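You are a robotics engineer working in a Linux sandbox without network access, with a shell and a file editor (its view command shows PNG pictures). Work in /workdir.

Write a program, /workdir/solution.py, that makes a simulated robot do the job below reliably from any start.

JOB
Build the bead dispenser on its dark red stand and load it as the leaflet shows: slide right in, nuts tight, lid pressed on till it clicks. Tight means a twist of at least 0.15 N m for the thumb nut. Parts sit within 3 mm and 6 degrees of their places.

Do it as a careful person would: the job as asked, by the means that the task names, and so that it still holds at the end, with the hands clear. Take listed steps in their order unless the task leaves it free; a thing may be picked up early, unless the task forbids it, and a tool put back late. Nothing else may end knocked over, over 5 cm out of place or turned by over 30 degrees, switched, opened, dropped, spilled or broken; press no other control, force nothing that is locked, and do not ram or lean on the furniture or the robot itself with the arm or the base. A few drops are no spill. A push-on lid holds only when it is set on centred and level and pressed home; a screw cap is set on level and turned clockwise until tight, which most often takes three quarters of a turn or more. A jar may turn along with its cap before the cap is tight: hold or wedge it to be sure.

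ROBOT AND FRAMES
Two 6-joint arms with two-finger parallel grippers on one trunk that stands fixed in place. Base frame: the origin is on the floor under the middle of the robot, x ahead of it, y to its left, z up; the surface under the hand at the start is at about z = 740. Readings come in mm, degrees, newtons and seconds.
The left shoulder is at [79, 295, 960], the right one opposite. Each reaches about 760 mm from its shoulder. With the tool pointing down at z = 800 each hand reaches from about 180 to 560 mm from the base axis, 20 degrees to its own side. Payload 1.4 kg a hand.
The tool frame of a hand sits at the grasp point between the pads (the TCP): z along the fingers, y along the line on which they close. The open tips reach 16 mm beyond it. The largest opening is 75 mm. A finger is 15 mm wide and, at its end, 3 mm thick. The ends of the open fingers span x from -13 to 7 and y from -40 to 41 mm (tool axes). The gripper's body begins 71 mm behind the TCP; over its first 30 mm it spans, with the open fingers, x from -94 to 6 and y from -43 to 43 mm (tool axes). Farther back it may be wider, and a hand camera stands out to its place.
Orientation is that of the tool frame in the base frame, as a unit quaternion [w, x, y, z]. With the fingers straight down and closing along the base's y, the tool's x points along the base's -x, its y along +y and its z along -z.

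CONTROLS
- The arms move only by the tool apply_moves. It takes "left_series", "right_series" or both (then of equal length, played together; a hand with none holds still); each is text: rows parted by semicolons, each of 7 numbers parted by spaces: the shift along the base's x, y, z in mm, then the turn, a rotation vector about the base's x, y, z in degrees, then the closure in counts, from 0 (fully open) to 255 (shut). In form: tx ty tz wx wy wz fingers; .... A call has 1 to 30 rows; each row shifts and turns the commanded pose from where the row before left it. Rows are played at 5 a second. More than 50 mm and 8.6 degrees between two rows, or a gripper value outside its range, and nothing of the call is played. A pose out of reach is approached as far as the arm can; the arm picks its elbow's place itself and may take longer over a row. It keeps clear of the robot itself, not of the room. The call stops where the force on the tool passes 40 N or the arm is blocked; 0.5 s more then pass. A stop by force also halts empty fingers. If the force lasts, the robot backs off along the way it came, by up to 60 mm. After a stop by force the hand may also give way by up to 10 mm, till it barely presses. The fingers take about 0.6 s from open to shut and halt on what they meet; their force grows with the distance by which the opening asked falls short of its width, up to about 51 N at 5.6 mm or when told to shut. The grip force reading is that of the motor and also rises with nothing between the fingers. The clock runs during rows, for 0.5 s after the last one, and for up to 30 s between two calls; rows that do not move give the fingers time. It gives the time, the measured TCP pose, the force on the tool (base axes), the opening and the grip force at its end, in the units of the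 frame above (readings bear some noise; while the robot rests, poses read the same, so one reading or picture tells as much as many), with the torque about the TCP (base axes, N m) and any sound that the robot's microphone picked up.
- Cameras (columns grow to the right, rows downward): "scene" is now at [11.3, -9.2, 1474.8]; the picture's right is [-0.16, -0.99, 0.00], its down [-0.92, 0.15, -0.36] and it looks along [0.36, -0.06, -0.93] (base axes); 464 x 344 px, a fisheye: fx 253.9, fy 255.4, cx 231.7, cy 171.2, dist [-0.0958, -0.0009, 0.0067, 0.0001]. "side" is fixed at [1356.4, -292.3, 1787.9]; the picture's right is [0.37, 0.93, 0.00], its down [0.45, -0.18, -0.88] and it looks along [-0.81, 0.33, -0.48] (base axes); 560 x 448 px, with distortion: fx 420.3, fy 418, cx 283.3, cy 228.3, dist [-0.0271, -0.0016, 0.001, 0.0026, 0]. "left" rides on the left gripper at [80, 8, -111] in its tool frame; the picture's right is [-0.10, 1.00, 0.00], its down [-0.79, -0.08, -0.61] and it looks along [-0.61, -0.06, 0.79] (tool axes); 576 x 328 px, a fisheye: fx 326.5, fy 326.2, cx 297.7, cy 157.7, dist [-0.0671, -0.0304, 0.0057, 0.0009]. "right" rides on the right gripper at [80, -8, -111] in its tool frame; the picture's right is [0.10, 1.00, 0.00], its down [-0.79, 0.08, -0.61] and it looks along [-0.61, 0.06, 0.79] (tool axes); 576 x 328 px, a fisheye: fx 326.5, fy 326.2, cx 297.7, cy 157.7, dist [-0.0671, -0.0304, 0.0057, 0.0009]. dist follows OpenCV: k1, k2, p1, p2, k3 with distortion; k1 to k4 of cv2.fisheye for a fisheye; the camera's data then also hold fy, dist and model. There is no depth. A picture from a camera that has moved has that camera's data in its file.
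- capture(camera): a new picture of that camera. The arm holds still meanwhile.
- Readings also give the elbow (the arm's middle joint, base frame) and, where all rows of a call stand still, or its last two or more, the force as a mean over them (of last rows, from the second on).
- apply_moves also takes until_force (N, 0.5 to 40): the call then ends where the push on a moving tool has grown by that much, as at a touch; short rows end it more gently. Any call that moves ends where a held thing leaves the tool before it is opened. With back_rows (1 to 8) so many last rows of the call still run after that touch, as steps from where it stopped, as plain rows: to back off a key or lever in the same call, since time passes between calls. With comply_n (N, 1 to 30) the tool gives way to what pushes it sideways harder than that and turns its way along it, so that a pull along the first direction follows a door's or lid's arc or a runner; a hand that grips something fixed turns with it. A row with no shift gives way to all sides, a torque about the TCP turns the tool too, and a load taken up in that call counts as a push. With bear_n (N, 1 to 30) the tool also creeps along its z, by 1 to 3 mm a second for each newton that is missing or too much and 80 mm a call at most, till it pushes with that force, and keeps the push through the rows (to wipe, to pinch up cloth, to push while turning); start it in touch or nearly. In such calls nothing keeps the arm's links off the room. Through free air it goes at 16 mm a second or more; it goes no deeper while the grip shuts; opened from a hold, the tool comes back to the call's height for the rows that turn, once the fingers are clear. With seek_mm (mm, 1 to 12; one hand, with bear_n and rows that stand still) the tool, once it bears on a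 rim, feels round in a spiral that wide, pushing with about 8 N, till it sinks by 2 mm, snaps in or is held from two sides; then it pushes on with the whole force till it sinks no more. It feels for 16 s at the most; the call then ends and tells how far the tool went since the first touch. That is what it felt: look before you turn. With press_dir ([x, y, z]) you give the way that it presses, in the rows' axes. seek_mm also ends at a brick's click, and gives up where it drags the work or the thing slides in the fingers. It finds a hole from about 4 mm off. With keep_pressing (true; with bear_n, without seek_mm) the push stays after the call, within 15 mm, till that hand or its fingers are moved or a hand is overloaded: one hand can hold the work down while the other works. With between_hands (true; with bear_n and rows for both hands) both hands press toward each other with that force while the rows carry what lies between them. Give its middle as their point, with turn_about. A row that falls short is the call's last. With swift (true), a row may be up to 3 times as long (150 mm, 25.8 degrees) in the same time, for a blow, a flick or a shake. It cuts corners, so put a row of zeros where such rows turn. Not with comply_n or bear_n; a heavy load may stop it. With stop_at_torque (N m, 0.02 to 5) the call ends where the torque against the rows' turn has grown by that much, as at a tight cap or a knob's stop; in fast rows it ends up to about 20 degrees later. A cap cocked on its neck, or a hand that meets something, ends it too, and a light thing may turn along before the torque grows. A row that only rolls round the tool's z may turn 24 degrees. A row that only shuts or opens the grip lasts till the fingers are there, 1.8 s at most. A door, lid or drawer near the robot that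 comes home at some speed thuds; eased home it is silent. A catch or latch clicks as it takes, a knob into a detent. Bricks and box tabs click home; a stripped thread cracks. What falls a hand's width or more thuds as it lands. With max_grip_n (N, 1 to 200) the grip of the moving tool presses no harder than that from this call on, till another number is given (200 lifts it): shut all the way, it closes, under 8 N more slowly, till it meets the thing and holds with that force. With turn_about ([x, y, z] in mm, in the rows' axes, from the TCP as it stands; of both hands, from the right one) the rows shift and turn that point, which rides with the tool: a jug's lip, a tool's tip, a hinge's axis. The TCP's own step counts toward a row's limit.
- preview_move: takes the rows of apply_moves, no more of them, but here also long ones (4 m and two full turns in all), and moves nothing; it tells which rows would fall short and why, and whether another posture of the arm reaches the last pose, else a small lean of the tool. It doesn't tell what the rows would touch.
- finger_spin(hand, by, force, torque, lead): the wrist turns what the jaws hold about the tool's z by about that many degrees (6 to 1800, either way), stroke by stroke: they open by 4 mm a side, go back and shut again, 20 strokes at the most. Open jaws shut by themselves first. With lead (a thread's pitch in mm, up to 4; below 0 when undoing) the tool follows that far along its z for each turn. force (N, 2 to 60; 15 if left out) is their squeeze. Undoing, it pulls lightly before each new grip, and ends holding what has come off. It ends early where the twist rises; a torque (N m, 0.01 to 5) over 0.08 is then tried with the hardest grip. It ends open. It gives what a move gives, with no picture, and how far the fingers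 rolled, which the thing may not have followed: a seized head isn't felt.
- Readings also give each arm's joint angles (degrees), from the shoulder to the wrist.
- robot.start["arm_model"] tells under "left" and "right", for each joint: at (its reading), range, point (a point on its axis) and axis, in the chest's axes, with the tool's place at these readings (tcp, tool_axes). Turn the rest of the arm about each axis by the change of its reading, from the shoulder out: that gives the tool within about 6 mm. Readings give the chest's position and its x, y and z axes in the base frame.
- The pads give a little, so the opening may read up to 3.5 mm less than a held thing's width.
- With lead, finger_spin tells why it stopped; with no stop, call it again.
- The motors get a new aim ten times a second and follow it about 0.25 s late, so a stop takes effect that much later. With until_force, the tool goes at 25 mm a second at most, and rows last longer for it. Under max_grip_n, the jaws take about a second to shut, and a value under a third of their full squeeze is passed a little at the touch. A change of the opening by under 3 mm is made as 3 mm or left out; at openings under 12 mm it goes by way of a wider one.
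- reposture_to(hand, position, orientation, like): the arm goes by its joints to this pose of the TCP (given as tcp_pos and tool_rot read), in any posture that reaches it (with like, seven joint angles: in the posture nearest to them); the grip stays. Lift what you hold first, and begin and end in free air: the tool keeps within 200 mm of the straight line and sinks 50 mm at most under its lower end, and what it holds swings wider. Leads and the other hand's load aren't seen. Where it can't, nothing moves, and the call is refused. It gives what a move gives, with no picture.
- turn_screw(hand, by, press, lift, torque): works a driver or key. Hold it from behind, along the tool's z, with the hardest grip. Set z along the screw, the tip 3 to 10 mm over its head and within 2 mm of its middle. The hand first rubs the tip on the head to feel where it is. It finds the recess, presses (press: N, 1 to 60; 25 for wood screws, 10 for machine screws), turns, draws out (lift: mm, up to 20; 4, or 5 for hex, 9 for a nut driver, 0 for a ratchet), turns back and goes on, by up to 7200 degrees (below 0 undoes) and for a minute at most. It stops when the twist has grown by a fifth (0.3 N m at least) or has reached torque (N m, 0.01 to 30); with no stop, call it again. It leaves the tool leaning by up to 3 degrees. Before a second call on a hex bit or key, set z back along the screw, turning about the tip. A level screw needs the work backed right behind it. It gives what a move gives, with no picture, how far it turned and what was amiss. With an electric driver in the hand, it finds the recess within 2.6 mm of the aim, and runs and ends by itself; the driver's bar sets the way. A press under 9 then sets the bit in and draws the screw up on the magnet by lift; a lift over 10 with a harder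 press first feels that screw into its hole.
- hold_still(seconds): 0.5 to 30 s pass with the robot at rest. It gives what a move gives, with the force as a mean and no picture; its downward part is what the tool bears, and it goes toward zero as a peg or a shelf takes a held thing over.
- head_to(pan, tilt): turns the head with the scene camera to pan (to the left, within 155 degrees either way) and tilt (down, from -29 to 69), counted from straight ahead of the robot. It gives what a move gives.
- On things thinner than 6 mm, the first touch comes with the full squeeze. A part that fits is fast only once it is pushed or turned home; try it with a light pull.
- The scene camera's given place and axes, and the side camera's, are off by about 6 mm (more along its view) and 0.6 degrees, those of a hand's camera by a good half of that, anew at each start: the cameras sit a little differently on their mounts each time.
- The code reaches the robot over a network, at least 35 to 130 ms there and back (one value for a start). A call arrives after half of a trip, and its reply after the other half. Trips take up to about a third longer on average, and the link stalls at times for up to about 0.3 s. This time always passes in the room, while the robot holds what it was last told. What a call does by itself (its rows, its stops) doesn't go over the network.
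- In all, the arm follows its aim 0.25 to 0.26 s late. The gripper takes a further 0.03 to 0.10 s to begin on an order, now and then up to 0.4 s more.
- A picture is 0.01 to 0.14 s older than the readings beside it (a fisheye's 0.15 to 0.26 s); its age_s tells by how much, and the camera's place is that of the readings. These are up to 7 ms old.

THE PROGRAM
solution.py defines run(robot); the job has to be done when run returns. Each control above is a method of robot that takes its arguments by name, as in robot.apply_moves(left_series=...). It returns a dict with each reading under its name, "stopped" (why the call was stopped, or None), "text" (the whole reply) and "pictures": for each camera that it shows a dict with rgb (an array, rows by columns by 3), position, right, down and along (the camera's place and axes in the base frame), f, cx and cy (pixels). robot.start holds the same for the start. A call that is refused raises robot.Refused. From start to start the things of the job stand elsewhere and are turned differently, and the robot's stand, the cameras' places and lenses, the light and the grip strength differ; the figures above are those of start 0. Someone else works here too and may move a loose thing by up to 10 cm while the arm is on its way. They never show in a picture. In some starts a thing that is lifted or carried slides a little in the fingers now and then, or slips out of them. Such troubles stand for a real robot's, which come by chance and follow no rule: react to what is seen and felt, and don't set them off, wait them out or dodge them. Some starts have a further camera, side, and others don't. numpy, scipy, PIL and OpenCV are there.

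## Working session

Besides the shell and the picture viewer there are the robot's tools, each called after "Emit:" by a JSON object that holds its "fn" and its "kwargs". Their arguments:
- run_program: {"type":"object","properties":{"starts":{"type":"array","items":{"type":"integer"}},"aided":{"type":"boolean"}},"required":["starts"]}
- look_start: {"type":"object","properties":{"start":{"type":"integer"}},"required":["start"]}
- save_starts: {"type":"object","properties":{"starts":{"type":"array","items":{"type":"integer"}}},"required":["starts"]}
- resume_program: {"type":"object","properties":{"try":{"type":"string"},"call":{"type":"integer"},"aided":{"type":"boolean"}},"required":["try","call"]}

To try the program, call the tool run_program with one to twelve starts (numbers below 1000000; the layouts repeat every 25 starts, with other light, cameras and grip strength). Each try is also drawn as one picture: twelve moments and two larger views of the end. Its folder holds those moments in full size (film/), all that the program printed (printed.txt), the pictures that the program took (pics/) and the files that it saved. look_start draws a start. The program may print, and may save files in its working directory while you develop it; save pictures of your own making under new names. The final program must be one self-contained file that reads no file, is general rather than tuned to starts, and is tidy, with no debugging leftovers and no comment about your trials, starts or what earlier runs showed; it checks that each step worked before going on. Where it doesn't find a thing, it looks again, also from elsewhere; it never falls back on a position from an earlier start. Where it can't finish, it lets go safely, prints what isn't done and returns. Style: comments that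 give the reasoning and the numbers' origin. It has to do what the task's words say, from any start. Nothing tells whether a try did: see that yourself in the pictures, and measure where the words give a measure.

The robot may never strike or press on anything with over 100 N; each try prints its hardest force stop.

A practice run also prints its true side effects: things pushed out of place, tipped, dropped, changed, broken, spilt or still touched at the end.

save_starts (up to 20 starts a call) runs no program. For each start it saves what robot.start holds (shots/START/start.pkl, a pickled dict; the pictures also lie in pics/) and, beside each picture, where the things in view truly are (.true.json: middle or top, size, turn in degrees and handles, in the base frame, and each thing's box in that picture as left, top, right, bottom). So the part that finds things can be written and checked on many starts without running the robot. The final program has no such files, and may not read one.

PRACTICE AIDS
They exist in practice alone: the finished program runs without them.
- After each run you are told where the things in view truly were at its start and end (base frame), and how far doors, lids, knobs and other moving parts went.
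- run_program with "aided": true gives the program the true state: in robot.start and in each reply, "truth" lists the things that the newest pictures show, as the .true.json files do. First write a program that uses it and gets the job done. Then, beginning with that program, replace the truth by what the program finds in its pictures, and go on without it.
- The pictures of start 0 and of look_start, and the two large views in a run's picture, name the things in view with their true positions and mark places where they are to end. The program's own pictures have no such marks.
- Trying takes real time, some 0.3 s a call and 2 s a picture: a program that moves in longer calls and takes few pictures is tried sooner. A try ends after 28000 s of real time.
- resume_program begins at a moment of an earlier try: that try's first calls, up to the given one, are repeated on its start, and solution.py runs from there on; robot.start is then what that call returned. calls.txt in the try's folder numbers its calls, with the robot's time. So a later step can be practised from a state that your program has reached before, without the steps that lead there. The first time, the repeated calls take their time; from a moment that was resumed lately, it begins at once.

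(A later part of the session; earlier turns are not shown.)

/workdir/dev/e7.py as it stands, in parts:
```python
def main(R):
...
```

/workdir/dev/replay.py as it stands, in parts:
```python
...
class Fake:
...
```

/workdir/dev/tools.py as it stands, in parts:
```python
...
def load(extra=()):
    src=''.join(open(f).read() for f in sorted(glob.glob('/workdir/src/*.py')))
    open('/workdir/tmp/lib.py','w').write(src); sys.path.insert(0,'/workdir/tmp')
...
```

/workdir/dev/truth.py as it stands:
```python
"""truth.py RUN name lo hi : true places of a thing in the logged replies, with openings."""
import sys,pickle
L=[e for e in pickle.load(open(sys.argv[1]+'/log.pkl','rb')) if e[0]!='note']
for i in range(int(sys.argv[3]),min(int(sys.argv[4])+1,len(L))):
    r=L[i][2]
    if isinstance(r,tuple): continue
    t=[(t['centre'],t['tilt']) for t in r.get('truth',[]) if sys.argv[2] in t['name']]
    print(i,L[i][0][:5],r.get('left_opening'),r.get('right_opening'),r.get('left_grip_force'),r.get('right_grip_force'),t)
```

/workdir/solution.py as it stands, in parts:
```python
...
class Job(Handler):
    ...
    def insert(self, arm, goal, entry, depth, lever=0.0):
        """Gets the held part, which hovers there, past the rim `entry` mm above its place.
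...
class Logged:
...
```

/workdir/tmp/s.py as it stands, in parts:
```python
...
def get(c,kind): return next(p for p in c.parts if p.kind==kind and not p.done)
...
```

```bash
cd /workdir; awk '/STEP tube/,/STEP bead 1/' runs/018_start0/out.txt | cut -c1-200 | grep -v low | head -60; grep -l seek_mm runs/*/calls.txt | head; cat dev/wrap.py; cat dev/replay.py
```

```text
STEP tube 803.8
TAKE tube right 8.0 40 120 [ 537.03 -237.05  740.13]
  refit 0.64 0.79 94 [ 0.28 -2.96 -2.38 -0.05 -0.09  0.  ]
  refit 0.57 0.71 114 [ 0.29 -0.19 -0.26 -0.04 -0.12  0.  ]
  refit 0.53 0.67 125 [-0.28 -0.15 -0.05 -0.04  0.01  0.  ]
  closed 38.6 [0.82 0.12 0.03]
   held 0.48 96 [-0.22 -0.26 -0.19 -0.37  0.02 -0.  ] anchor 0.55 257
   held 0.48 93 [ 0.85 -0.65  0.18 -0.18 -0.38  0.  ] anchor 0.2 11
   held 0.46 94 [-0.5   0.28  0.01  0.02  0.24 -0.  ] anchor 0.0 0
   held 0.47 91 [ 0.27 -0.46 -0.06 -0.16 -0.09  0.  ] anchor 0.58 24
  line [ 0.13 -0.04 -2.53 -0.08 -0.1   0.03] TRUE [1.5 5.1 1.8] tilt 0
   held 0.48 91 [ 0.15  0.29  0.04  0.23 -0.09 -0.  ] anchor 0.2 19
  line [-0.1   0.76 -0.68  0.37 -0.1   0.15] TRUE [2.  4.8 1.6] tilt 1
   held 0.49 92 [ 0.07  0.16  0.06  0.09 -0.05 -0.  ] anchor 0.21 23
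  PECK [0. 0.] False at [2.44 2.15 0.05] [-4.8, -5.0, 1.1] TRUE [1.9 5.  0.3] tilt 1
   held 0.48 91 [-0.15 -0.39 -0.03 -0.3   0.12 -0.  ] anchor 0.1 19
  PECK [0. 0.] True at [ 1.78 -0.24  0.1 ] [1.3, 1.8, 5.1] TRUE [1.5 4.6 0.4] tilt 0
   held 0.48 92 [0.12 0.39 0.13 0.42 0.03 0.  ] anchor 0.32 25
  line [-1.57  0.15 -1.47  0.42  0.27  0.26] TRUE [1.6 5.4 1.8] tilt 1
   held 0.48 92 [-0.1  -0.07 -0.08 -0.12  0.02  0.  ] anchor 0.16 14
  line [-0.5  -0.1   1.21 -0.27  0.18  0.19] TRUE [0.4 4.4 1.5] tilt 1
   held 0.47 92 [ 0.23 -0.19  0.   -0.2  -0.21 -0.  ] anchor 0.4 20
  PECK [-0.23  0.03] False at [2.92 2.23 0.37] [-3.4, -4.9, 0.4] TRUE [0.4 4.2 0.7] tilt 0
   held 0.46 93 [-0.04  0.2   0.02  0.15  0.04  0.  ] anchor 0.45 23
  PECK [-0.23  0.03] True at [0.86 0.62 0.13] [-5.0, -4.2, 1.6] TRUE [0.2 4.5 0.4] tilt 0
   held 0.51 91 [-0.3  -0.18 -0.11 -0.15  0.21 -0.  ] anchor 0.22 17
  line [-0.54  0.35  0.08 -0.03  0.16  0.11] TRUE [0.5 4.8 1.4] tilt 1
   held 0.49 92 [ 0.26  0.1   0.12  0.07 -0.17 -0.  ] anchor 0.19 20
  PECK [-0.73 -0.41] False at [1.38 1.37 0.26] [1.5, 0.2, 6.4] TRUE [0.5 3.8 0.6] tilt 0
   held 0.47 92 [-0.03  0.13 -0.01  0.1   0.03  0.  ] anchor 0.56 23
  PECK [-0.73 -0.41] True at [0.9  1.03 0.57] [3.7, 3.3, 5.4] TRUE [-0.2  4.6  0.9] tilt 1
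   held 0.51 91 [-0.3  -0.26 -0.11 -0.23  0.19 -0.  ] anchor 0.23 16
  line [-0.52  0.37 -0.13 -0.06  0.12  0.1 ] TRUE [0.5 3.8 1.2] tilt 1
   held 0.5 92 [ 0.23  0.11  0.14  0.12 -0.11 -0.  ] anchor 0.49 20
  PECK [-0.73 -0.41] False at [1.6  1.75 0.59] [5.6, 6.1, 4.4] TRUE [0.3 3.9 0.9] tilt 0
   held 0.48 92 [-0.03  0.14  0.03  0.12  0.04  0.  ] anchor 0.63 23
  PECK [-0.73 -0.41] True at [0.44 1.04 0.27] [-0.3, -0.8, 4.1] TRUE [-0.2  4.2  0.6] tilt 1
   held 0.47 93 [ 0.12 -0.3  -0.01 -0.23 -0.09 -0.  ] anchor 0.13 19
  line [ 0.92 -1.2   0.43 -0.55 -0.21 -0.16] TRUE [-0.1  4.9  1.7] tilt 1
   held 0.47 92 [-0.38  0.09 -0.05  0.09  0.3  -0.  ] anchor 0.64 23
  line [-0.62 -0.56 -0.77 -0.35  0.25 -0.14] TRUE [0.4 4.7 1.5] tilt 2
   held 0.5 92 [ 0.23  0.13  0.11  0.1  -0.14  0.  ] anchor 0.46 23
  PECK [-0.84 -0.57] False at [1.13 0.81 0.24] [-5.7, -5.5, 0.3] TRUE [0.1 4.7 0.5] tilt 1
   held 0.49 92 [-0.25 -0.13 -0.08 -0.14  0.15  0.  ] anchor 0.46 24
  PECK [-0.84 -0.57] True at [-1.09 -0.11  0.16] [1.2, 0.4, 3.6] TRUE [-0.4  4.   0.5] tilt 1
   held 0.47 92 [0.05 0.15 0.05 0.15 0.01 0.  ] anchor 0.33 22
  line [ 0.13  0.39 -0.66  0.2  -0.12  0.09] TRUE [0.3 4.2 2.6] tilt 1
   held 0.49 92 [ 0.08 -0.05  0.01 -0.06 -0.07 -0.  ] anchor 0.6 23
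  PECK [-0.84 -1.06] False at [1.31 0.36 0.16] [4.1, 2.5, 6.3] TRUE [0.5 4.9 0.5] tilt 1
   held 0.48 92 [-0.23  0.04  0.02  0.04  0.2   0.  ] anchor 0.42 24
  PECK [-0.84 -1.06] True at [-0.67 -0.52  0.09] [0.8, 1.3, 5.9] TRUE [0.2 4.3 0.4] tilt 1
   held 0.51 92 [ 0.04 -0.04 -0.   -0.05 -0.04  0.  ] anchor 0.46 19
  line [ 0.37 -0.06  0.86 -0.   -0.22  0.02] TRUE [-0.   4.4  1.2] tilt 1
   held 0.5 92 [ 0.03 -0.08  0.03 -0.09 -0.02 -0.  ] anchor 0.39 22
  PECK [-1.83 -1.43] False at [1.63 0.61 0.4 ] [-1.6, -0.7, 5.1] TRUE [0.2 5.  0.7] tilt 0
   held 0.49 93 [-0.02 -0.12 -0.02 -0.13 -0.   -0.  ] anchor 0.45 23
  PECK [-1.83 -1.43] True at [-0.67 -0.02  0.28] [1.4, 1.2, 4.7] TRUE [0.6 4.  0.6] tilt 1
   held 0.48 94 [-0.15 -0.    0.01  0.02  0.14  0.  ] anchor 0.56 19
  line [0.19 0.26 1.22 0.02 0.08 0.01] TRUE [1.7 5.4 1.5] tilt 1
   held 0.49 93 [-0.03 -0.05  0.01 -0.06  0.03 -0.  ] anchor 0.63 22


# ---- dev harness
import pickle, os, time, traceback
np.set_printoptions(precision=2,suppress=True,linewidth=170)
class Logged:
    def __init__(s,robot,replay=None):
        s._r=robot; s.Refused=robot.Refused; s.start=robot.start; s.log=[('start',{},s._pack(robot.start))]; s.truth=robot.start.get('truth')
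    def _pack(s,r):
        r=dict(r)
        if 'pictures' in r:
            r['pictures']={k:dict(p,rgb=cv2.imencode('.png',p['rgb'])[1].tobytes()) for k,p in r['pictures'].items()}
        return r
    def __getattr__(s,name):
        def call(**kw):
            try: r=getattr(s._r,name)(**kw)
            except s.Refused as e:
                s.log.append((name,kw,('refused',str(e)))); print('REFUSED',name,e); raise
            s.log.append((name,kw,s._pack(r)))
            if 'truth' in r: s.truth=r['truth']
            return r
        return call
    def note(s,k,v): s.log.append(('note',k,v))
    def save(s): pickle.dump(s.log,open('log.pkl','wb'))
import os; os.environ["OPENBLAS_NUM_THREADS"]="1"
"""replay.py RUN [--src FILE] : re-runs a logged try offline; collects views with their fits in VIEWS."""
import sys,pickle,types,io,contextlib,os,numpy as np,cv2
np.set_printoptions(precision=2,suppress=True,linewidth=170)
def unpack(r):
    r=dict(r)
    if 'pictures' in r: r['pictures']={k:dict(p,rgb=cv2.imdecode(np.frombuffer(p['rgb'],np.uint8),1)) for k,p in r['pictures'].items()}
    return r
class End(BaseException): pass
class Fake:
    class Refused(Exception): pass
    def __init__(s,log): s.L=[e for e in log if e[0]!='note']; s.start=unpack(s.L[0][2]); s.i=0
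    def __getattr__(s,name):
        def call(**kw):
            s.i+=1
            if s.i>=len(s.L): raise End('log ends')
            n,k,r=s.L[s.i]
            if n!=name: raise End(f'diverged at call {s.i}: {name} vs {n}')
            if isinstance(r,tuple): raise s.Refused(r[1])
            return unpack(r)
        return call
def replay(run,src=None,quiet=True,upto=None):
    m=types.ModuleType('sol'); exec(compile(open(src or run+'/solution.py').read(),'sol','exec'),m.__dict__)
    fake=Fake(pickle.load(open(run+'/log.pkl','rb')))
    if upto: fake.L=fake.L[:upto+1]
    m.time=types.SimpleNamespace(sleep=lambda t:0,time=__import__('time').time,process_time=__import__('time').process_time)
    rec={}; init=m.View.__init__; fit=m.View.fit; cur=[None]
    def init2(s,picture,*a,**k): init(s,picture,*a,**k); s.call=fake.i; rec[fake.i]=dict(picture=picture,fits=[],T=s.T,hand=s.hand,opening=s.opening)
    def fit2(s,shape,T0,doubt,others=(),*a,**k):
        f=fit(s,shape,T0,doubt,others,*a,**k); rec[s.call]['fits'].append((shape,T0,f,list(others),s.T,s.hand)); return f
    m.View.__init__=init2; m.View.fit=fit2; cwd=os.getcwd(); os.chdir('/tmp')
    try:
        with contextlib.redirect_stdout(io.StringIO() if quiet else sys.stdout): m.run(fake)
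    except End as e: print(e)
    os.chdir(cwd); m.View.__init__=init; m.View.fit=fit
    return m,rec,fake
def overlay(m,r,call,s=1.5,minscore=0.0):
    v=m.View(r['picture'],r['T'],r['hand'],r['opening']); im=cv2.resize(r['picture']['rgb'][...,::-1],None,fx=s,fy=s,interpolation=cv2.INTER_CUBIC).copy()
    last={}
    for e in r['fits']:
        k=(id(e[0]),tuple(np.round(e[2].T[:2,3]/25))) if e[0].ball or len(e[0].solids)<4 else id(e[0])
        if k not in last or e[2].score*e[2].count**.5>=.95*last[k][2].score*last[k][2].count**.5: last[k]=e
    txt=str(call)
    for n,(shape,T0,f,others,T,hand) in enumerate(last.values()):
        if f.score<minscore: continue
        v.T,v.hand=T,hand; E,_=v.visible_edges(shape,f.T,getattr(v,'blockers',getattr(v,'surroundings',0))(others)); col=[(0,255,0),(255,255,0),(0,0,255),(255,0,255),(0,160,255)][n%5]
        if len(E):
            for u in v.in_picture(E,f.T)[0]: cv2.circle(im,tuple(np.round((u+.5)*s-.5).astype(int)),1,col,-1)
        txt+=f' | {f.score:.2f}/{f.count}'
    if r['hand'] is not None: im=cv2.rotate(im,cv2.ROTATE_180).copy()
    cv2.putText(im,txt,(3,14),0,.45,(0,0,0),3);cv2.putText(im,txt,(3,14),0,.45,(0,255,255),1); return im
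def grid(ims,cols,out='/workdir/tmp/m.png'):
    h=max(i.shape[0] for i in ims);w=max(i.shape[1] for i in ims);rows=(len(ims)+cols-1)//cols
    M=np.zeros((rows*h,cols*w,3),np.uint8)
    for k,i in enumerate(ims): r,c=divmod(k,cols);M[r*h:r*h+i.shape[0],c*w:c*w+i.shape[1]]=i
    cv2.imwrite(out,M)
if __name__=='__main__':
    # replay.py run scale cols idx,idx,... (indices into the list of pictures; a:b ranges)
    m,rec,f=replay(sys.argv[1]); calls=sorted(rec); print(calls); pick=[]
    for t in sys.argv[4].split(','):
        if ':' in t: a,b=t.split(':'); pick+=calls[int(a) if a else None:int(b) if b else None]
        elif t[0]=='c': pick.append(int(t[1:]))
        else: pick.append(calls[int(t)])
    grid([overlay(m,rec[c],c,float(sys.argv[2])) for c in pick],int(sys.argv[3]))
```

```bash
cd /workdir; cat dev/main.py; cat dev/hook.py; cat dev/stops.py; head -5 runs/018_start0/calls.txt | cut -c1-200; wc -l runs/018_start0/calls.txt; awk '$0 ~ /8[0-9][0-9]\.[0-9]/' runs/018_start0/calls.txt | cut -c1-130 | head -5
```

```text
KIND={'dispenser slide':'slide','dispenser cover':'cover','dispenser tube':'tube','catch cup':'cup','gumball bead':'bead','thumb nut':'nut','dispenser lid':'lid','bead rest':'rest'}
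HH={'nut':7,'tube':41,'lid':6.5,'cup':9.3,'cover':10.4,'slide':18.5,'bead':9.7}
def _true_error(c,part):
    """believed minus true in the stand frame (needs the stand's true place from tmp/true_stands.json), then true tilt"""
    R=c.robot
    if not R.truth: return ''
    import json
    TS=json.load(open('/workdir/tmp/true_stands.json'))
    t=min(TS,key=lambda t:norm(np.subtract(t[:2],c.stand[:2,3])))
    if norm(np.subtract(t[:2],c.stand[:2,3]))>22: return ''
    S=upright([*t[:2],TABLE],t[2]); P=apply(inv(c.stand)@part.T,[0,0,HH[part.kind]])
    L=[(P-apply(inv(S),t['centre']),t['tilt']) for t in R.truth if KIND.get(t['name'])==part.kind]
    if not L: return ''
    e,tilt=min(L,key=lambda e:norm(e[0])); return f'TRUE {e.round(1)} tilt {tilt}'
Handler.true_error=_true_error
_run=run
def run(robot):
    import contextlib,sys
    cv2.setNumThreads(1)
    if type(robot).__name__!='Fake':
        import resource; resource.setrlimit(resource.RLIMIT_DATA,(1500<<20,1500<<20))
    R=Logged(robot)
    with open('out.txt','w',buffering=1) as f, contextlib.redirect_stdout(sys.stdout if type(robot).__name__=='Fake' else f):
        try: _run(R)
        except Exception: traceback.print_exc(file=sys.stdout)
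        print('cpu',time.process_time())
    R.save()
"""hooked(run, upto, after): replays and calls after(m, job, arm, call, aims, options) after each play."""
import sys; sys.path.insert(0,'/workdir/dev')
from replay import *
def hooked(run,upto,after):
    m=types.ModuleType('sol'); exec(compile(open(run+'/solution.py').read(),'sol','exec'),m.__dict__)
    fake=Fake(pickle.load(open(run+'/log.pkl','rb'))); fake.L=fake.L[:upto+1]
    m.time=types.SimpleNamespace(sleep=lambda t:0,process_time=lambda:0)
    J=[None]; init=m.Cell.__init__
    def i2(s,r): J[0]=s; init(s,r)
    m.Cell.__init__=i2; play=m.Arm.play; out=sys.stdout
    def p2(s,aims,**k):
        r=play(s,aims,**k)
        with contextlib.redirect_stdout(out): after(m,J[0],s,fake.i,aims,k)
        return r
    m.Arm.play=p2; cwd=os.getcwd(); os.chdir('/tmp')
    try:
        with contextlib.redirect_stdout(io.StringIO()): m.run(fake)
    except End as e: print(e)
    os.chdir(cwd); return m,J[0]
import sys,pickle,re
L=[e for e in pickle.load(open(sys.argv[1]+'/log.pkl','rb')) if e[0]!='note']
lo,hi=(int(sys.argv[2]),int(sys.argv[3])) if len(sys.argv)>2 else (0,len(L))
for i,e in enumerate(L):
    if not lo<=i<=hi or i==0: continue
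    if isinstance(e[2],tuple): print(i,e[2]); continue
    r=e[2]; x=[l for l in r['text'].split('\n') if not l.startswith(('left','right','chest','head','clock','stops so far','picture'))]
    if e[0]=='apply_moves' and (x or len(sys.argv)>4):
        s='left' if 'left_series' in e[1] else 'right'
        print(i,s[0],e[1][s+'_series'].count(';')+1,r[s+'_tcp_pos'],r[s+'_joint angles'],r[s+'_force'],' | '.join(x)[:260])
1 3.4 s apply_moves
2 8.3 s apply_moves
3 9.5 s head_to
4 10.0 s capture
5 15.4 s apply_moves
1133 runs/018_start0/calls.txt
459 800.0 s apply_moves
460 800.3 s capture
461 801.1 s apply_moves
462 802.4 s apply_moves
463 803.8 s apply_moves
```

```bash
cd /workdir; cat >> dev/main.py <<'EOF'
EOF
python3 - <<'EOF'
import re
s=open('/workdir/dev/main.py').read()
s=s.replace("""    R=Logged(robot)
""","""    R=Logged(robot)
    import builtins
    globals()['print']=lambda *a,**k: builtins.print(*a,f'#{len(R.log)-1}',**k)
""")
open('/workdir/dev/main.py','w').write(s)
EOF
cat > dev/numbered.py <<'EOF'
"""numbered.py RUN: replays, writes RUN/outn.txt with call numbers."""
import sys,builtins; sys.path.insert(0,'/workdir/dev')
from replay import *
run=os.path.abspath(sys.argv[1])
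m=types.ModuleType('sol'); exec(compile(open(run+'/solution.py').read(),'sol','exec'),m.__dict__)
fake=Fake(pickle.load(open(run+'/log.pkl','rb')))
if len(sys.argv)>2: fake.L=fake.L[:int(sys.argv[2])]
m.time=types.SimpleNamespace(sleep=lambda t:0,process_time=lambda:0)
f=open(run+'/outn.txt','w',buffering=1)
m.print=lambda *a,**k: builtins.print(*a,f'#{fake.i}',file=f)
os.chdir('/tmp')
try: m.run(fake)
except End as e: print(e)
EOF
(time python3 dev/numbered.py runs/018_start0 620) 2>&1 | grep real & (time python3 dev/numbered.py runs/018_start7) 2>&1 | grep real; wait
grep -E 'STEP|PECK|TAKE' runs/018_start0/outn.txt | cut -c1-150 | tail -22 | head -8; echo;  awk '/STEP catch/,/STEP tube/' runs/018_start7/outn.txt | cut -c1-170 | head -40
```

```text
real	0m22.683s
real	0m36.372s
  PECK [0. 0.] False at [ 0.86 -0.73 -5.3 ] [4.9, -1.7, 1.0] TRUE [ 1.3  0.9 -0.3] tilt 0 #152
STEP nut 2 472.1 #267
TAKE nut left 2.8 0 160 [438.94 174.49 739.58] #267
  PECK [0. 0.] False at [ 0.5   1.79 -6.4 ] [-7.1, 2.5, -0.2] TRUE [-1.3  0.5 -1.4] tilt 0 #295
STEP catch cup 756.9 #416
TAKE cup left 14.8 45 5 [617.3   75.03 739.48] #416
  PECK [0. 0.] False at [ 0.53 -0.03 -2.94] [-3.9, 2.4, 6.3] TRUE [0.1 0.1 1.4] tilt 0 #460
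STEP tube 803.8 #464

STEP catch cup 818.6 #470
TAKE cup right 12.3 45 140 [646.74   7.34 739.92] #470
  refit 0.81 0.81 85 [ 0.94  1.31  0.08  0.21 -0.03  0.  ] #474
  refit 0.72 0.72 84 [-0.69  0.92 -0.29 -0.07  0.03  0.  ] #476
  refit 0.64 0.56 83 [-0.03 -0.19 -0.02 -0.06  0.16  0.  ] #481
  closed 43.2 [-0.32  0.01  0.32] #484
   WIDE 0.26 0.69 [-1.62  0.03  6.17  1.2   0.74  0.  ] #486
   held 0.69 58 [-1.62  0.03  6.17  1.2   0.74  0.  ] anchor 0.56 154 #486
   held 0.7 58 [ 0.01 -0.24 -0.08 -0.18  0.19 -0.  ] anchor 0.76 147 #488
   held 0.74 57 [ 0.32 -0.46  0.23 -0.39 -1.12  0.  ] anchor 0.79 138 #490
   held 0.67 57 [-0.    0.05  0.03 -0.3  -0.01 -0.  ] anchor 0.89 104 #496
  line [ 1.65 -1.42  0.57  0.03 -0.02 -0.33]  #496
   held 0.68 56 [ 0.04 -0.12 -0.   -0.12 -0.07 -0.  ] anchor 0.86 105 #502
  line [ 2.55  1.09  3.94  0.31 -0.31 -0.21]  #502
   held 0.72 56 [ 0.03 -0.12  0.01 -0.07  0.02 -0.  ] anchor 0.83 104 #508
  line [ 0.31 -0.11  0.11 -0.02 -0.04 -0.13]  #508
   held 0.7 57 [-0.19  0.35  0.04  0.44  0.87  0.  ] anchor 0.88 54 #515
  line [ 0.79  2.46  1.2   0.75  0.71 -0.01]  #515
   held 0.78 56 [-0.04  0.05 -0.03  0.16  0.2  -0.  ] anchor 0.78 49 #521
  line [ 1.27 -1.62 -1.7   0.06  0.08 -0.09]  #521
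   held 0.74 57 [ 0.06 -0.1  -0.   -0.06 -0.21 -0.  ] anchor 0.85 53 #526
  line [ 0.05  0.49  1.64 -0.29 -0.17 -0.16]  #526
     low 12.8 [-1.69 -0.66 -0.7  -0.44 -0.11 -0.14] [1.3, 1.6, 1.1] #527
     low 11.0 [-1.21  0.22 -0.29 -0.28  0.15  0.16] [-5.0, -5.4, 1.4] #528
     low 9.1 [-0.52  0.3   0.53 -0.34  0.15  0.02] [0.3, 0.8, 2.8] #529
     low 7.3 [ 0.   -0.32  1.49 -0.16 -0.35 -0.03] [-2.9, -0.1, 5.7] #530
     low 5.5 [ 0.07 -0.62  2.92 -0.22 -0.46 -0.22] [-6.4, -5.1, 6.6] #531
     low 3.7 [-0.16 -0.31  4.44 -0.13 -0.2  -0.13] [-8.3, -4.4, 6.5] #532
     low 1.8 [-0.16 -0.3   5.57 -0.28 -0.1  -0.07] [-10.6, -7.5, 10.8] #533
     low 0.0 [-0.16 -0.55  6.9  -0.39 -0.11 -0.12] [-10.0, -7.1, 12.3] #534
   held 0.77 57 [-0.03  0.16  0.04  0.03  0.08 -0.  ] anchor 0.79 44 #535
  PECK [0. 0.] False at [-0.78  0.5   0.86] [-10.0, -7.1, 12.3]  #535
     low 6.8 [ 1.04  1.64  3.99 -0.14 -0.55  0.05] [-1.5, 2.6, 6.6] #537
     low 5.1 [ 1.12  1.46  5.4   0.07 -0.79 -0.13] [-3.0, 3.0, 8.3] #538
     low 3.4 [ 0.25  2.1   6.66  0.23 -0.    0.04] [-6.2, -3.6, 6.9] #539
   held 0.75 57 [ 0.06 -0.14 -0.05 -0.07 -0.19 -0.  ] anchor 0.74 46 #540
  PECK [0. 0.] True at [1.27 0.79 1.27] [-6.2, -3.6, 6.9]  #540
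   held 0.72 56 [ 0.04 -0.13  0.06 -0.31  0.02 -0.  ] anchor 0.7 44 #543
  line [ 0.39 -1.78 -3.86 -0.65  0.12 -0.18]  #543
   held 0.72 57 [ 0.    0.09 -0.07  0.31 -0.1  -0.  ] anchor 0.75 46 #546
```

```bash
cd /workdir; python3 dev/replay.py runs/018_start7 1.3 2 c476,c481,c486,c535 | tail -1 | cut -c1-80; python3 dev/truth.py runs/018_start7 cup 474 536 | head -20
```

```text
[4, 6, 8, 10, 13, 15, 17, 21, 23, 26, 29, 32, 35, 38, 41, 44, 47, 49, 51, 53, 58
474 captu None None None None [([632.0, 2.0, 749.0], 0), ([630.0, -275.0, 754.0], 0), ([585.0, -348.0, 754.0], 0), ([665.0, -350.0, 754.0], 0)]
475 apply 31.8 57.4 0.1 0.0 [([632.0, 2.0, 749.0], 0), ([630.0, -275.0, 754.0], 0), ([585.0, -348.0, 754.0], 0), ([665.0, -350.0, 754.0], 0)]
476 captu None None None None [([632.0, 2.0, 749.0], 0), ([630.0, -275.0, 754.0], 0), ([585.0, -348.0, 754.0], 0), ([665.0, -350.0, 754.0], 0)]
477 apply 31.8 57.4 0.1 0.0 [([632.0, 2.0, 749.0], 0), ([630.0, -275.0, 754.0], 0), ([585.0, -348.0, 754.0], 0), ([665.0, -350.0, 754.0], 0)]
478 apply 31.8 57.4 0.1 0.2 [([632.0, 2.0, 749.0], 0), ([630.0, -275.0, 754.0], 0), ([585.0, -348.0, 754.0], 0), ([665.0, -350.0, 754.0], 0)]
479 apply 31.8 57.4 0.0 0.0 [([632.0, 2.0, 749.0], 0), ([630.0, -275.0, 754.0], 0), ([585.0, -348.0, 754.0], 0), ([665.0, -350.0, 754.0], 0)]
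480 apply 31.8 57.4 0.1 0.0 [([632.0, 2.0, 749.0], 0), ([630.0, -275.0, 754.0], 0), ([585.0, -348.0, 754.0], 0), ([665.0, -350.0, 754.0], 0)]
481 captu None None None None [([632.0, 2.0, 749.0], 0), ([630.0, -275.0, 754.0], 0), ([585.0, -348.0, 754.0], 0), ([665.0, -350.0, 754.0], 0)]
482 apply 31.8 57.4 0.1 0.1 [([632.0, 2.0, 749.0], 0), ([630.0, -275.0, 754.0], 0), ([585.0, -348.0, 754.0], 0), ([665.0, -350.0, 754.0], 0)]
483 apply 31.8 57.4 0.1 0.0 [([632.0, 2.0, 749.0], 0), ([630.0, -275.0, 754.0], 0), ([585.0, -348.0, 754.0], 0), ([665.0, -350.0, 754.0], 0)]
484 apply 31.8 43.2 0.0 23.3 [([634.0, 4.0, 755.0], 0), ([630.0, -275.0, 754.0], 0), ([585.0, -348.0, 754.0], 0), ([665.0, -350.0, 754.0], 0)]
485 apply 31.8 43.2 0.0 22.8 [([633.0, 4.0, 790.0], 0), ([630.0, -275.0, 754.0], 0), ([585.0, -348.0, 754.0], 0), ([665.0, -350.0, 754.0], 0)]
486 captu None None None None [([633.0, 4.0, 790.0], 0), ([630.0, -275.0, 754.0], 0), ([585.0, -348.0, 754.0], 0), ([665.0, -350.0, 754.0], 0)]
487 apply 31.8 43.2 0.2 22.9 [([542.0, 39.0, 834.0], 2), ([630.0, -275.0, 754.0], 0), ([585.0, -348.0, 754.0], 0), ([665.0, -350.0, 754.0], 0)]
488 captu None None None None [([542.0, 38.0, 834.0], 2), ([630.0, -275.0, 754.0], 0), ([585.0, -348.0, 754.0], 0), ([665.0, -350.0, 754.0], 0)]
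489 apply 31.8 43.2 0.0 22.5 [([534.0, 97.0, 793.0], 1), ([630.0, -275.0, 754.0], 0)]
490 captu None None None None [([533.0, 96.0, 792.0], 1), ([630.0, -275.0, 754.0], 0), ([585.0, -348.0, 754.0], 0)]
491 apply 31.8 43.2 0.0 22.6 [([532.0, 94.0, 781.0], 1), ([630.0, -275.0, 754.0], 0), ([585.0, -348.0, 754.0], 0)]
492 apply 31.8 43.2 0.0 22.8 [([532.0, 94.0, 781.0], 1), ([630.0, -275.0, 754.0], 0), ([585.0, -348.0, 754.0], 0)]
493 apply 31.8 43.2 0.1 23.4 [([533.0, 95.0, 782.0], 0), ([630.0, -275.0, 754.0], 0), ([585.0, -348.0, 754.0], 0)]
```

View /workdir/tmp/m.png

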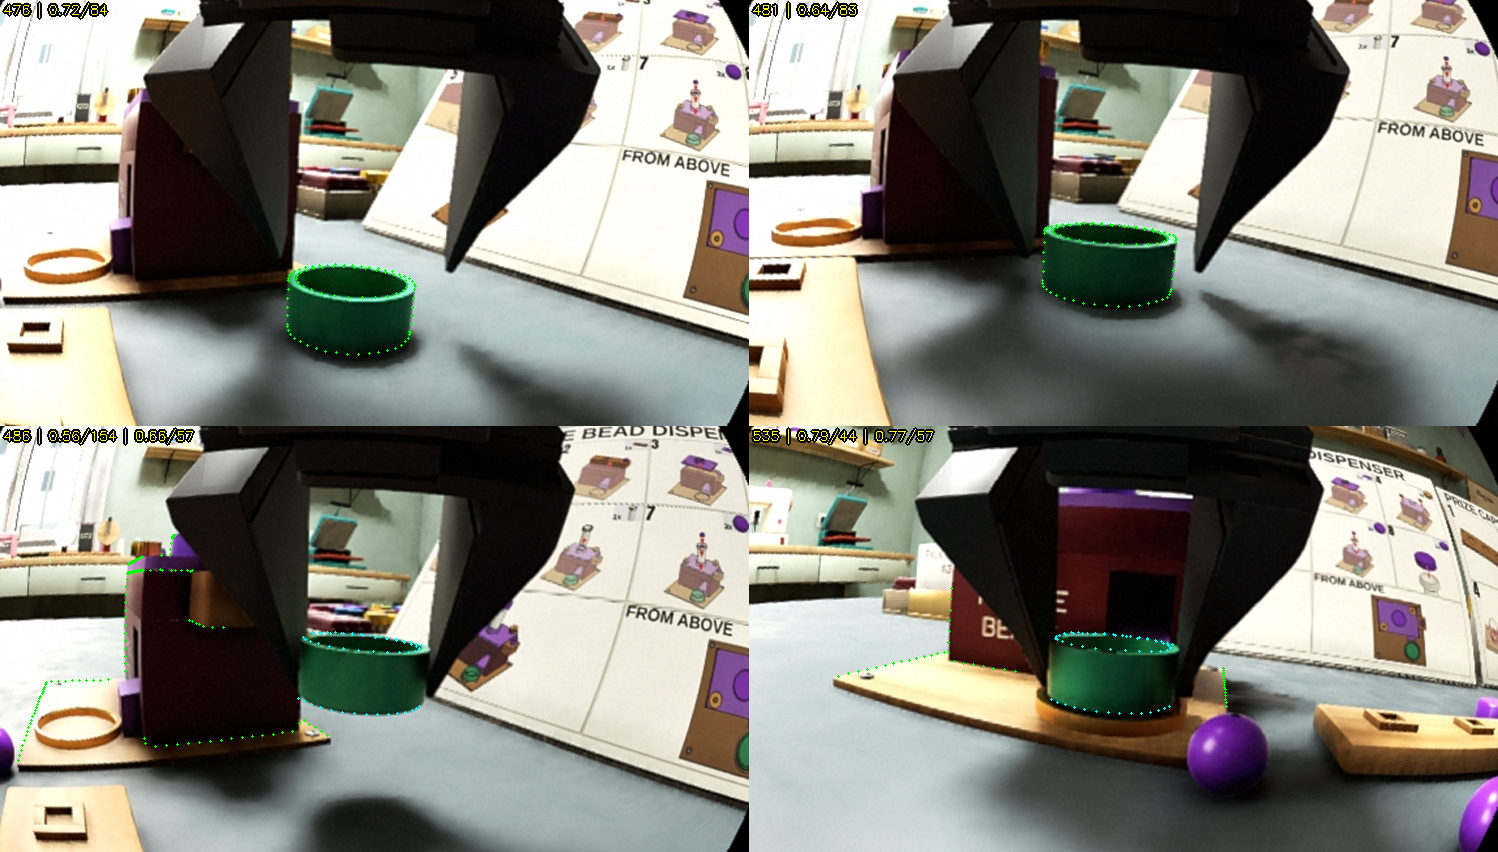

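```bash
cd /workdir; awk '/STEP tube/,/STEP bead/' runs/018_start0/outn.txt | grep -E 'PECK|low|line' | head -12 | cut -c1-150;  awk '/STEP lid/,/Done/' runs/018_start7/outn.txt | grep -vE 'held|refit' | cut -c1-150 | head -50
```

```text
  line [ 0.13 -0.04 -2.53 -0.08 -0.1   0.03] TRUE [1.5 5.1 1.8] tilt 0 #484
  line [-0.1   0.76 -0.68  0.37 -0.1   0.15] TRUE [2.  4.8 1.6] tilt 1 #488
     low 9.4 [-0.11  0.64  1.41  0.34  0.03  0.07] [-2.5, -2.6, -1.4] #489
     low 7.5 [-0.59 -0.18  1.03  0.18  0.03  0.09] [0.8, 0.9, 2.1] #490
     low 5.7 [ 0.05  1.19  1.76  0.29 -0.09  0.2 ] [-5.9, -6.2, 0.1] #491
     low 3.8 [ 1.8   2.18  3.85  0.57 -0.39  0.06] [2.5, 3.1, 4.1] #492
     low 1.9 [ 1.6   2.59  5.02  0.62 -0.5  -0.1 ] [-4.9, -4.9, 1.1] #493
     low 0.0 [ 2.1   2.44  6.78  0.7  -0.63 -0.15] [-4.8, -5.0, 1.1] #494
  PECK [0. 0.] False at [2.44 2.15 0.05] [-4.8, -5.0, 1.1] TRUE [1.9 5.  0.3] tilt 1 #495
     low 5.6 [-2.14 -1.33  2.15  0.02  0.16 -0.13] [-4.8, -5.2, -1.8] #497
     low 3.7 [-1.44 -1.43  3.82 -0.08  0.13 -0.15] [-4.3, -4.1, -0.5] #498
     low 1.9 [ 1.08 -0.23  5.38  0.02 -0.21 -0.11] [2.7, 2.3, 6.9] #499
STEP lid 1340.1 #984
ASIDE [378.67   2.33 740.  ] #984
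TAKE lid right 14.3 0 230 [ 599.89 -136.47  738.99] #984
  closed 39.8 [0.84 0.22 1.12] #996
TAKE lid left 9.6 40 45 [377.55   3.38 740.  ] #1004
  closed 40.6 [ 0.35  0.83 -0.95] #1012
LAG [295.05 159.61 -29.88   1.31  -3.7  -60.95] None #1015
  mouth 0.39 91 [-1.19  2.77 -0.21] #1020
  line [ 1.67  0.63  1.13  0.08 -0.35 -0.25]  #1023
  line [ 1.36  0.93  0.71  0.22 -0.35 -0.25]  #1025
  line [-0.82  0.9  -2.71  0.2   0.51  0.2 ]  #1031
     low 41.3 [-0.73  0.81  1.06  0.03  0.17  0.3 ] [6.3, -1.9, 1.4] #1032
     low 39.4 [ 0.27  0.46  2.64 -0.03 -0.19  0.33] [6.4, -2.0, 4.0] #1033
     low 37.4 [ 1.51 -0.11  4.51 -0.18 -0.42  0.27] [5.4, -1.0, 4.0] #1034
     low 35.4 [ 1.53 -0.16  6.27 -0.3  -0.76  0.1 ] [4.2, -0.6, 5.5] #1035
     low 33.5 [ 1.36 -0.11  7.64 -0.29 -0.4   0.19] [-5.5, 1.5, 2.2] #1036
     low 31.5 [ 1.32 -0.42  9.61 -0.22 -0.77 -0.08] [3.7, -1.5, 5.9] #1037
     low 29.5 [ 1.51 -0.4  11.18 -0.14 -0.43  0.2 ] [-7.3, 2.0, 3.2] #1038
     low 27.5 [ 1.79 -0.82 13.05 -0.24 -0.66  0.05] [1.7, 0.7, 8.4] #1039
     low 25.6 [ 2.56 -1.   14.71 -0.37 -1.   -0.14] [1.8, -0.8, 9.5] #1040
     low 23.6 [ 2.61 -1.25 16.28 -0.35 -0.9  -0.12] [-3.1, 0.4, 8.3] #1041
     low 21.6 [ 2.38 -1.06 17.95 -0.39 -0.9  -0.02] [-8.4, 2.5, 6.5] #1042
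     low 19.7 [ 2.74 -0.87 19.82 -0.45 -1.25 -0.04] [2.8, -1.1, 11.7] #1043
     low 17.7 [ 2.77 -1.08 20.98 -0.37 -1.   -0.13] [-6.5, 1.9, 9.6] #1044
     low 15.7 [ 2.9  -1.08 22.76 -0.45 -1.25 -0.02] [0.3, 1.4, 13.1] #1045
     low 13.8 [ 3.3  -0.86 24.53 -0.53 -1.5   0.05] [0.6, 0.9, 14.1] #1046
     low 11.8 [ 3.43 -0.65 25.99 -0.51 -1.35  0.02] [-0.2, -0.2, 15.0] #1047
     low 9.8 [ 3.36 -0.8  27.66 -0.36 -1.16  0.11] [-5.0, 1.7, 12.8] #1048
     low 7.9 [ 3.87 -1.11 29.43 -0.51 -1.35  0.07] [-0.7, -0.3, 15.7] #1049
     low 5.9 [ 3.16 -1.1  31.   -0.28 -0.91  0.04] [-5.1, 1.9, 13.3] #1050
     low 3.9 [ 3.35 -1.45 32.47 -0.43 -1.15 -0.  ] [-4.4, 1.6, 16.0] #1051
  line [ 0.37 -0.62  0.39  0.11  0.68 -0.03]  #1056
     low 44.5 [-1.66  0.27 -0.34  0.13  0.77  0.16] [5.2, -1.2, 0.9] #1057
     low 42.5 [-0.99  0.27  1.4   0.11  0.66  0.15] [4.4, -1.6, 0.6] #1058
     low 40.6 [ 0.98 -0.12  2.14 -0.13 -0.14  0.08] [5.0, -1.4, 2.4] #1059
     low 38.7 [ 1.52 -0.55  3.78 -0.17 -0.39  0.13] [5.8, -0.9, 3.5] #1060
     low 36.7 [ 1.51 -0.38  5.2  -0.09 -0.44 -0.14] [-5.8, 1.3, -0.6] #1061
     low 34.8 [ 2.46 -0.59  7.14 -0.15 -0.79 -0.13] [4.1, -2.4, 5.4] #1062
     low 32.9 [ 2.59 -0.8   8.68 -0.17 -0.9  -0.09] [3.9, -1.5, 7.8] #1063
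     low 30.9 [ 2.46 -0.61 10.41 -0.37 -1.23 -0.07] [2.9, -0.6, 6.8] #1064
     low 29.0 [ 2.29 -0.67 12.04 -0.11 -0.8  -0.22] [2.0, -0.2, 7.6] #1065
     low 27.1 [ 2.53 -1.04 13.88 -0.33 -1.28 -0.14] [2.9, -0.3, 9.1] #1066
     low 25.1 [ 2.53 -0.87 15.11 -0.3  -0.77 -0.07] [-6.7, 2.6, 5.8] #1067
     low 23.2 [ 2.57 -1.07 17.24 -0.44 -1.26 -0.23] [2.6, -1.5, 9.9] #1068
     low 21.3 [ 2.27 -1.14 18.79 -0.45 -1.23  0.24] [-4.7, 1.0, 7.2] #1069
     low 19.3 [ 2.41 -0.98 20.62 -0.42 -1.09  0.21] [-4.8, 1.5, 7.0] #1070
     low 17.4 [ 2.73 -0.74 22.25 -0.45 -0.98  0.26] [0.5, -0.1, 11.9] #1071
     low 15.5 [ 2.8  -0.8  23.68 -0.37 -0.98  0.04] [1.2, -1.6, 12.8] #1072
     low 13.5 [ 3.01 -0.68 25.22 -0.3  -1.25  0.12] [1.4, -1.0, 13.8] #1073
     low 11.6 [ 2.97 -0.98 27.05 -0.46 -1.34  0.2 ] [0.9, -0.9, 13.2] #1074
```

```bash
cd /workdir; cat > solution.py <<'EOF'
def show(r,side,name):
    print(r['clock'],r[side+'_tcp_pos'],r[side+'_tool_rot'],r[side+'_force'],r['stopped'])
    print('  ',' | '.join(l for l in r['text'].split('\n') if not l.startswith(('left','right','chest','head','clock','picture','stops so')))[:500])
    print('  ',[(t['centre'],t['tilt']) for t in r.get('truth',[]) if t['name'] in name])
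def run(robot):
    side='right' if robot.start['right_opening']<45 and robot.start['right_grip_force']>10 else 'left'
    names=('dispenser tube','dispenser lid')
    show(robot.start,side,names)
    r=robot.apply_moves(**{side+'_series':'; '.join(['0 0 0 0 0 0 255']*3)},bear_n=10,seek_mm=8,press_dir=[0,0,-1])
    show(r,side,names)
    r=robot.capture(camera=side)
    r=robot.hold_still(seconds=0.5)
    show(r,side,names)
EOF
```

```text
(no output)
```

Emit:
{"fn": "resume_program", "kwargs": {"try": "018_start0", "call": 495, "aided": true}}

```text
start 0: the program ran to its end; ended at 860 s after 3 calls; force stops 0; side effects: dispenser tube is still touched; picture: runs/019_start0/film.png
truly, at the start (base frame, mm): dispenser slide middle [442.0, 407.0, 759.0], turned 124.0 degrees; dispenser cover middle [325.0, 229.0, 750.0], turned 39.0 degrees; dispenser tube middle [521.0, -235.0, 781.0], turned -3.0 degrees; catch cup middle [602.0, 75.0, 749.0], turned -167.0 degrees; gumball bead middle [285.0, 23.0, 762.0], turned -120.0 degrees; gumball bead middle [341.0, -69.0, 750.0], turned 127.0 degrees; gumball bead middle [283.0, -83.0, 762.0], turned 18.0 degrees; thumb nut middle [478.0, 250.0, 747.0], turned -168.0 degrees; thumb nut middle [426.0, 177.0, 747.0], turned -3.0 degrees; dispenser lid middle [453.0, -178.0, 746.0], turned -28.0 degrees; bead rest middle [302.0, -35.0, 747.0], turned -93.0 degrees; capsule cup middle [530.0, -325.0, 754.0], turned -90.0 degrees
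truly, at the end (base frame, mm): dispenser slide middle [505.0, 62.0, 819.0], turned -90.0 degrees; dispenser cover middle [505.0, 79.0, 832.0], turned 91.0 degrees; dispenser tube middle [504.0, 80.0, 883.0], turned -3.0 degrees; catch cup middle [430.0, 46.0, 754.0], turned -51.0 degrees; gumball bead middle [285.0, 23.0, 762.0], turned -120.0 degrees; gumball bead middle [341.0, -69.0, 750.0], turned 127.0 degrees; gumball bead middle [283.0, -83.0, 762.0], turned 18.0 degrees; thumb nut middle [533.0, 35.0, 834.0], turned 161.0 degrees; thumb nut middle [477.0, 125.0, 834.0], turned -48.0 degrees; dispenser lid middle [453.0, -178.0, 746.0], turned -28.0 degrees; bead rest middle [302.0, -35.0, 747.0], turned -93.0 degrees; dispenser leaflet middle [761.0, -62.0, 873.0], turned -91.0 degrees; finished sample tray middle [754.0, 290.0, 782.0], turned 90.0 degrees; capsule cup middle [530.0, -325.0, 754.0], turned -90.0 degrees
841.8 [492.9, 96.0, 942.8] [0.373, -0.252, 0.885, 0.12] [-3.0, -2.4, 2.4] None
   taken
   [([502.0, 83.0, 883.0], 1), ([453.0, -178.0, 746.0], 0)]
858.8 [488.3, 91.0, 941.4] [0.422, -0.239, 0.863, 0.143] [4.9, 3.7, 7.6] None
   the right tool went since the first touch: [-0.4, -5.6, -0.9]
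   [([504.0, 80.0, 883.0], 3), ([453.0, -178.0, 746.0], 0)]
860.0 [488.2, 90.9, 941.2] [0.422, -0.239, 0.863, 0.143] [3.8, 2.5, 7.2] None
   
   [([504.0, 80.0, 883.0], 3), ([453.0, -178.0, 746.0], 0)]
```

```bash
cd /workdir; awk '/STEP tube/,/STEP bead/' runs/018_start0/outn.txt | grep held | head -5 | cut -c1-150; sed -i 's/m,rec,f=replay(sys.argv\[1\]); calls=sorted(rec); print(calls); pick=\[\]/T=sys.argv[4].split(","); m,rec,f=replay(sys.argv[1],upto=max(int(t[1:]) for t in T)+1 if all(t[0]=="c" for t in T) else None); calls=sorted(rec); pick=[]/' dev/replay.py; python3 dev/replay.py runs/018_start0 1.3 2 c477,c479,c481,c495
```

```text
   held 0.48 96 [-0.22 -0.26 -0.19 -0.37  0.02 -0.  ] anchor 0.55 257 #474
   held 0.48 93 [ 0.85 -0.65  0.18 -0.18 -0.38  0.  ] anchor 0.2 11 #476
   held 0.46 94 [-0.5   0.28  0.01  0.02  0.24 -0.  ] anchor 0.0 0 #478
   held 0.47 91 [ 0.27 -0.46 -0.06 -0.16 -0.09  0.  ] anchor 0.58 24 #484
   held 0.48 91 [ 0.15  0.29  0.04  0.23 -0.09 -0.  ] anchor 0.2 19 #488
log endsTraceback (most recent call last):
  File "/workdir/dev/replay.py", line 64, in <module>
    grid([overlay(m,rec[c],c,float(sys.argv[2])) for c in pick],int(sys.argv[3]))
                    ~~~^^^
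KeyError: 477
```

```bash
cd /workdir; python3 dev/replay.py runs/018_start0 1.2 2 c474,c476,c478,c495
```

```text
log ends
```

View /workdir/tmp/m.png

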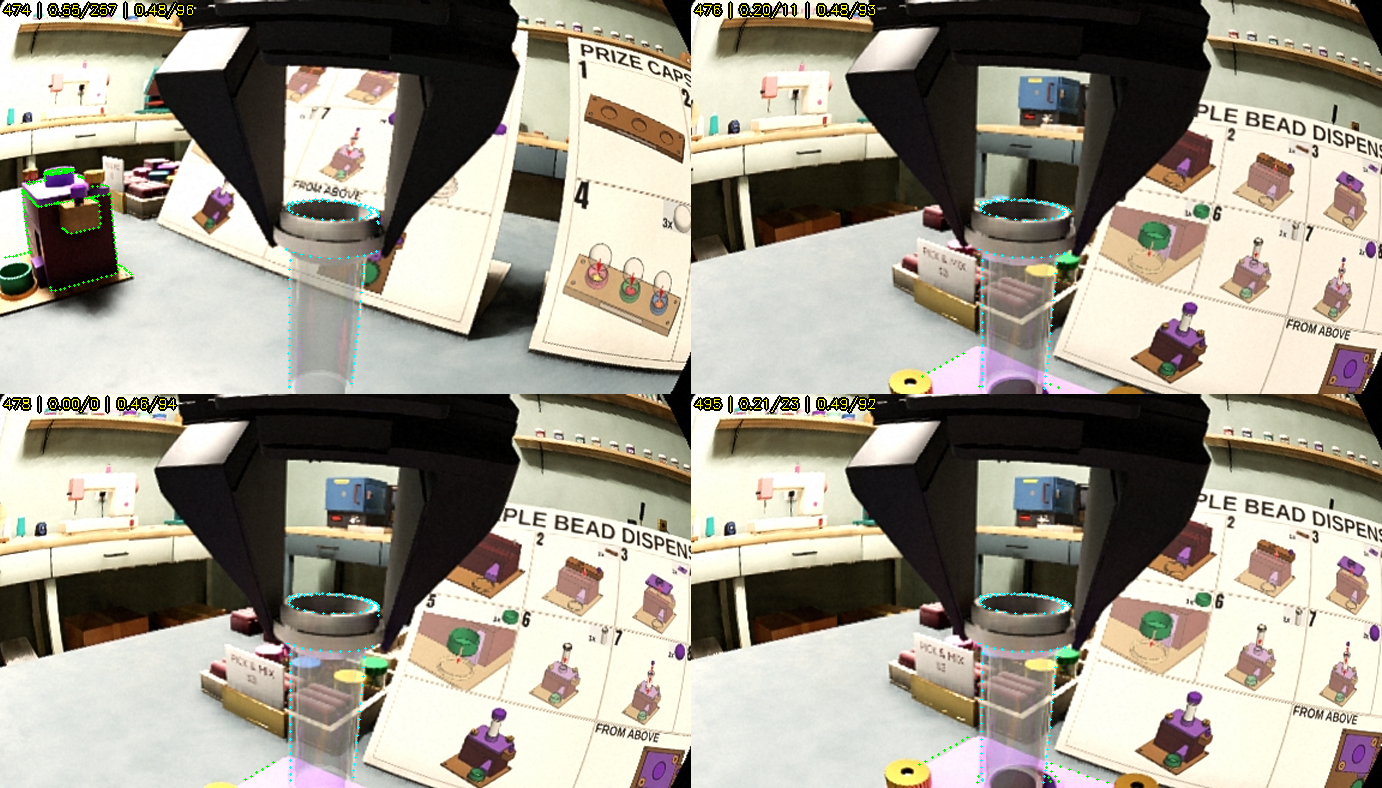

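```bash
cd /workdir; python3 dev/replay.py runs/018_start7 1.2 2 c1018,c1020,c1031,c1056; python3 - <<'EOF'
import pickle
L=[e for e in pickle.load(open('/workdir/runs/018_start7/log.pkl','rb')) if e[0]!='note']
for i in (1020,1031,1032,1033,1034,1036,1051,1056,1059,1075):
    print(i,[(t['name'][10:],t['centre'],t['tilt']) for t in L[i][2].get('truth',[]) if t['name'] in('dispenser lid','dispenser tube','dispenser cover')])
EOF
awk '/STEP lid/,/Done/' runs/018_start7/outn.txt | grep -E 'held|mouth|left' | cut -c1-150 | sed -n '3,9p;24,40p'; python3 dev/stops.py runs/018_start7 1013 1018 all
```

```text
log ends
1020 [('cover', [605.0, 129.0, 832.0], 0), ('tube', [605.0, 130.0, 868.0], 0), ('lid', [604.0, 122.0, 927.0], 1)]
1031 [('cover', [605.0, 129.0, 832.0], 0), ('tube', [605.0, 130.0, 868.0], 0), ('lid', [608.0, 127.0, 916.0], 1)]
1032 [('cover', [605.0, 129.0, 832.0], 0), ('tube', [606.0, 129.0, 868.0], 0), ('lid', [609.0, 127.0, 916.0], 1)]
1033 [('cover', [605.0, 129.0, 832.0], 0), ('tube', [606.0, 129.0, 869.0], 0), ('lid', [610.0, 127.0, 916.0], 0)]
1034 [('cover', [605.0, 129.0, 832.0], 0), ('tube', [606.0, 129.0, 868.0], 0), ('lid', [611.0, 126.0, 916.0], 0)]
1036 [('cover', [605.0, 129.0, 832.0], 0), ('tube', [606.0, 129.0, 868.0], 0), ('lid', [611.0, 126.0, 916.0], 0)]
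1051 [('cover', [605.0, 129.0, 832.0], 0), ('tube', [606.0, 129.0, 868.0], 0), ('lid', [615.0, 125.0, 916.0], 1)]
1056 [('cover', [605.0, 129.0, 832.0], 0), ('tube', [606.0, 129.0, 868.0], 0), ('lid', [609.0, 126.0, 920.0], 1)]
1059 [('cover', [605.0, 129.0, 832.0], 0), ('tube', [606.0, 129.0, 868.0], 0), ('lid', [610.0, 126.0, 916.0], 0)]
1075 [('cover', [605.0, 129.0, 832.0], 0), ('tube', [606.0, 129.0, 868.0], 0), ('lid', [613.0, 125.0, 916.0], 1)]
TAKE lid left 9.6 40 45 [377.55   3.38 740.  ] #1004
   held 0.86 48 [ 0.07 -0.04  0.06 -0.28 -0.21  0.  ] anchor 0.91 91 #1014
   held 0.85 48 [-0.02  0.17 -0.03  0.2   0.34 -0.  ] anchor 0.88 60 #1018
   held 0.87 48 [-0.06  0.02 -0.1   0.08  0.21 -0.  ] anchor 0.88 42 #1020
  mouth 0.39 91 [-1.19  2.77 -0.21] #1020
   held 0.89 48 [ 0.01 -0.   -0.02  0.   -0.1   0.  ] anchor 0.93 43 #1023
   held 0.88 48 [-0.   -0.01  0.   -0.01 -0.01  0.  ] anchor 0.94 47 #1025
   held 0.87 51 [-0.01  0.03  0.02 -0.05  0.05 -0.  ] anchor 0.92 42 #1197
  left lid 0.89 73 [ 0.2   0.13  1.11 -0.25  0.06 -0.  ]  #1212
1013 l 4 [355.2, -6.7, 794.2] [55.1, 47.6, 0.0, 82.6, 56.8, 127.5, 100.4] [0.0, -0.5, -2.8] 
1015 l 25 [323.7, 24.0, 976.6] [56.5, 28.7, 0.0, 71.4, 87.8, 127.5, 101.8] [1.7, -4.6, 1.1] 
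1016 l 8 [323.3, 25.2, 978.6] [56.4, 28.0, 0.0, 72.0, 87.4, 127.5, 101.8] [2.6, -4.4, 1.7] 
1017 l 18 [618.1, 190.9, 947.6] [10.4, 40.3, 0.0, 64.4, 34.0, 86.1, -6.1] [4.8, -1.2, -0.2] 
```

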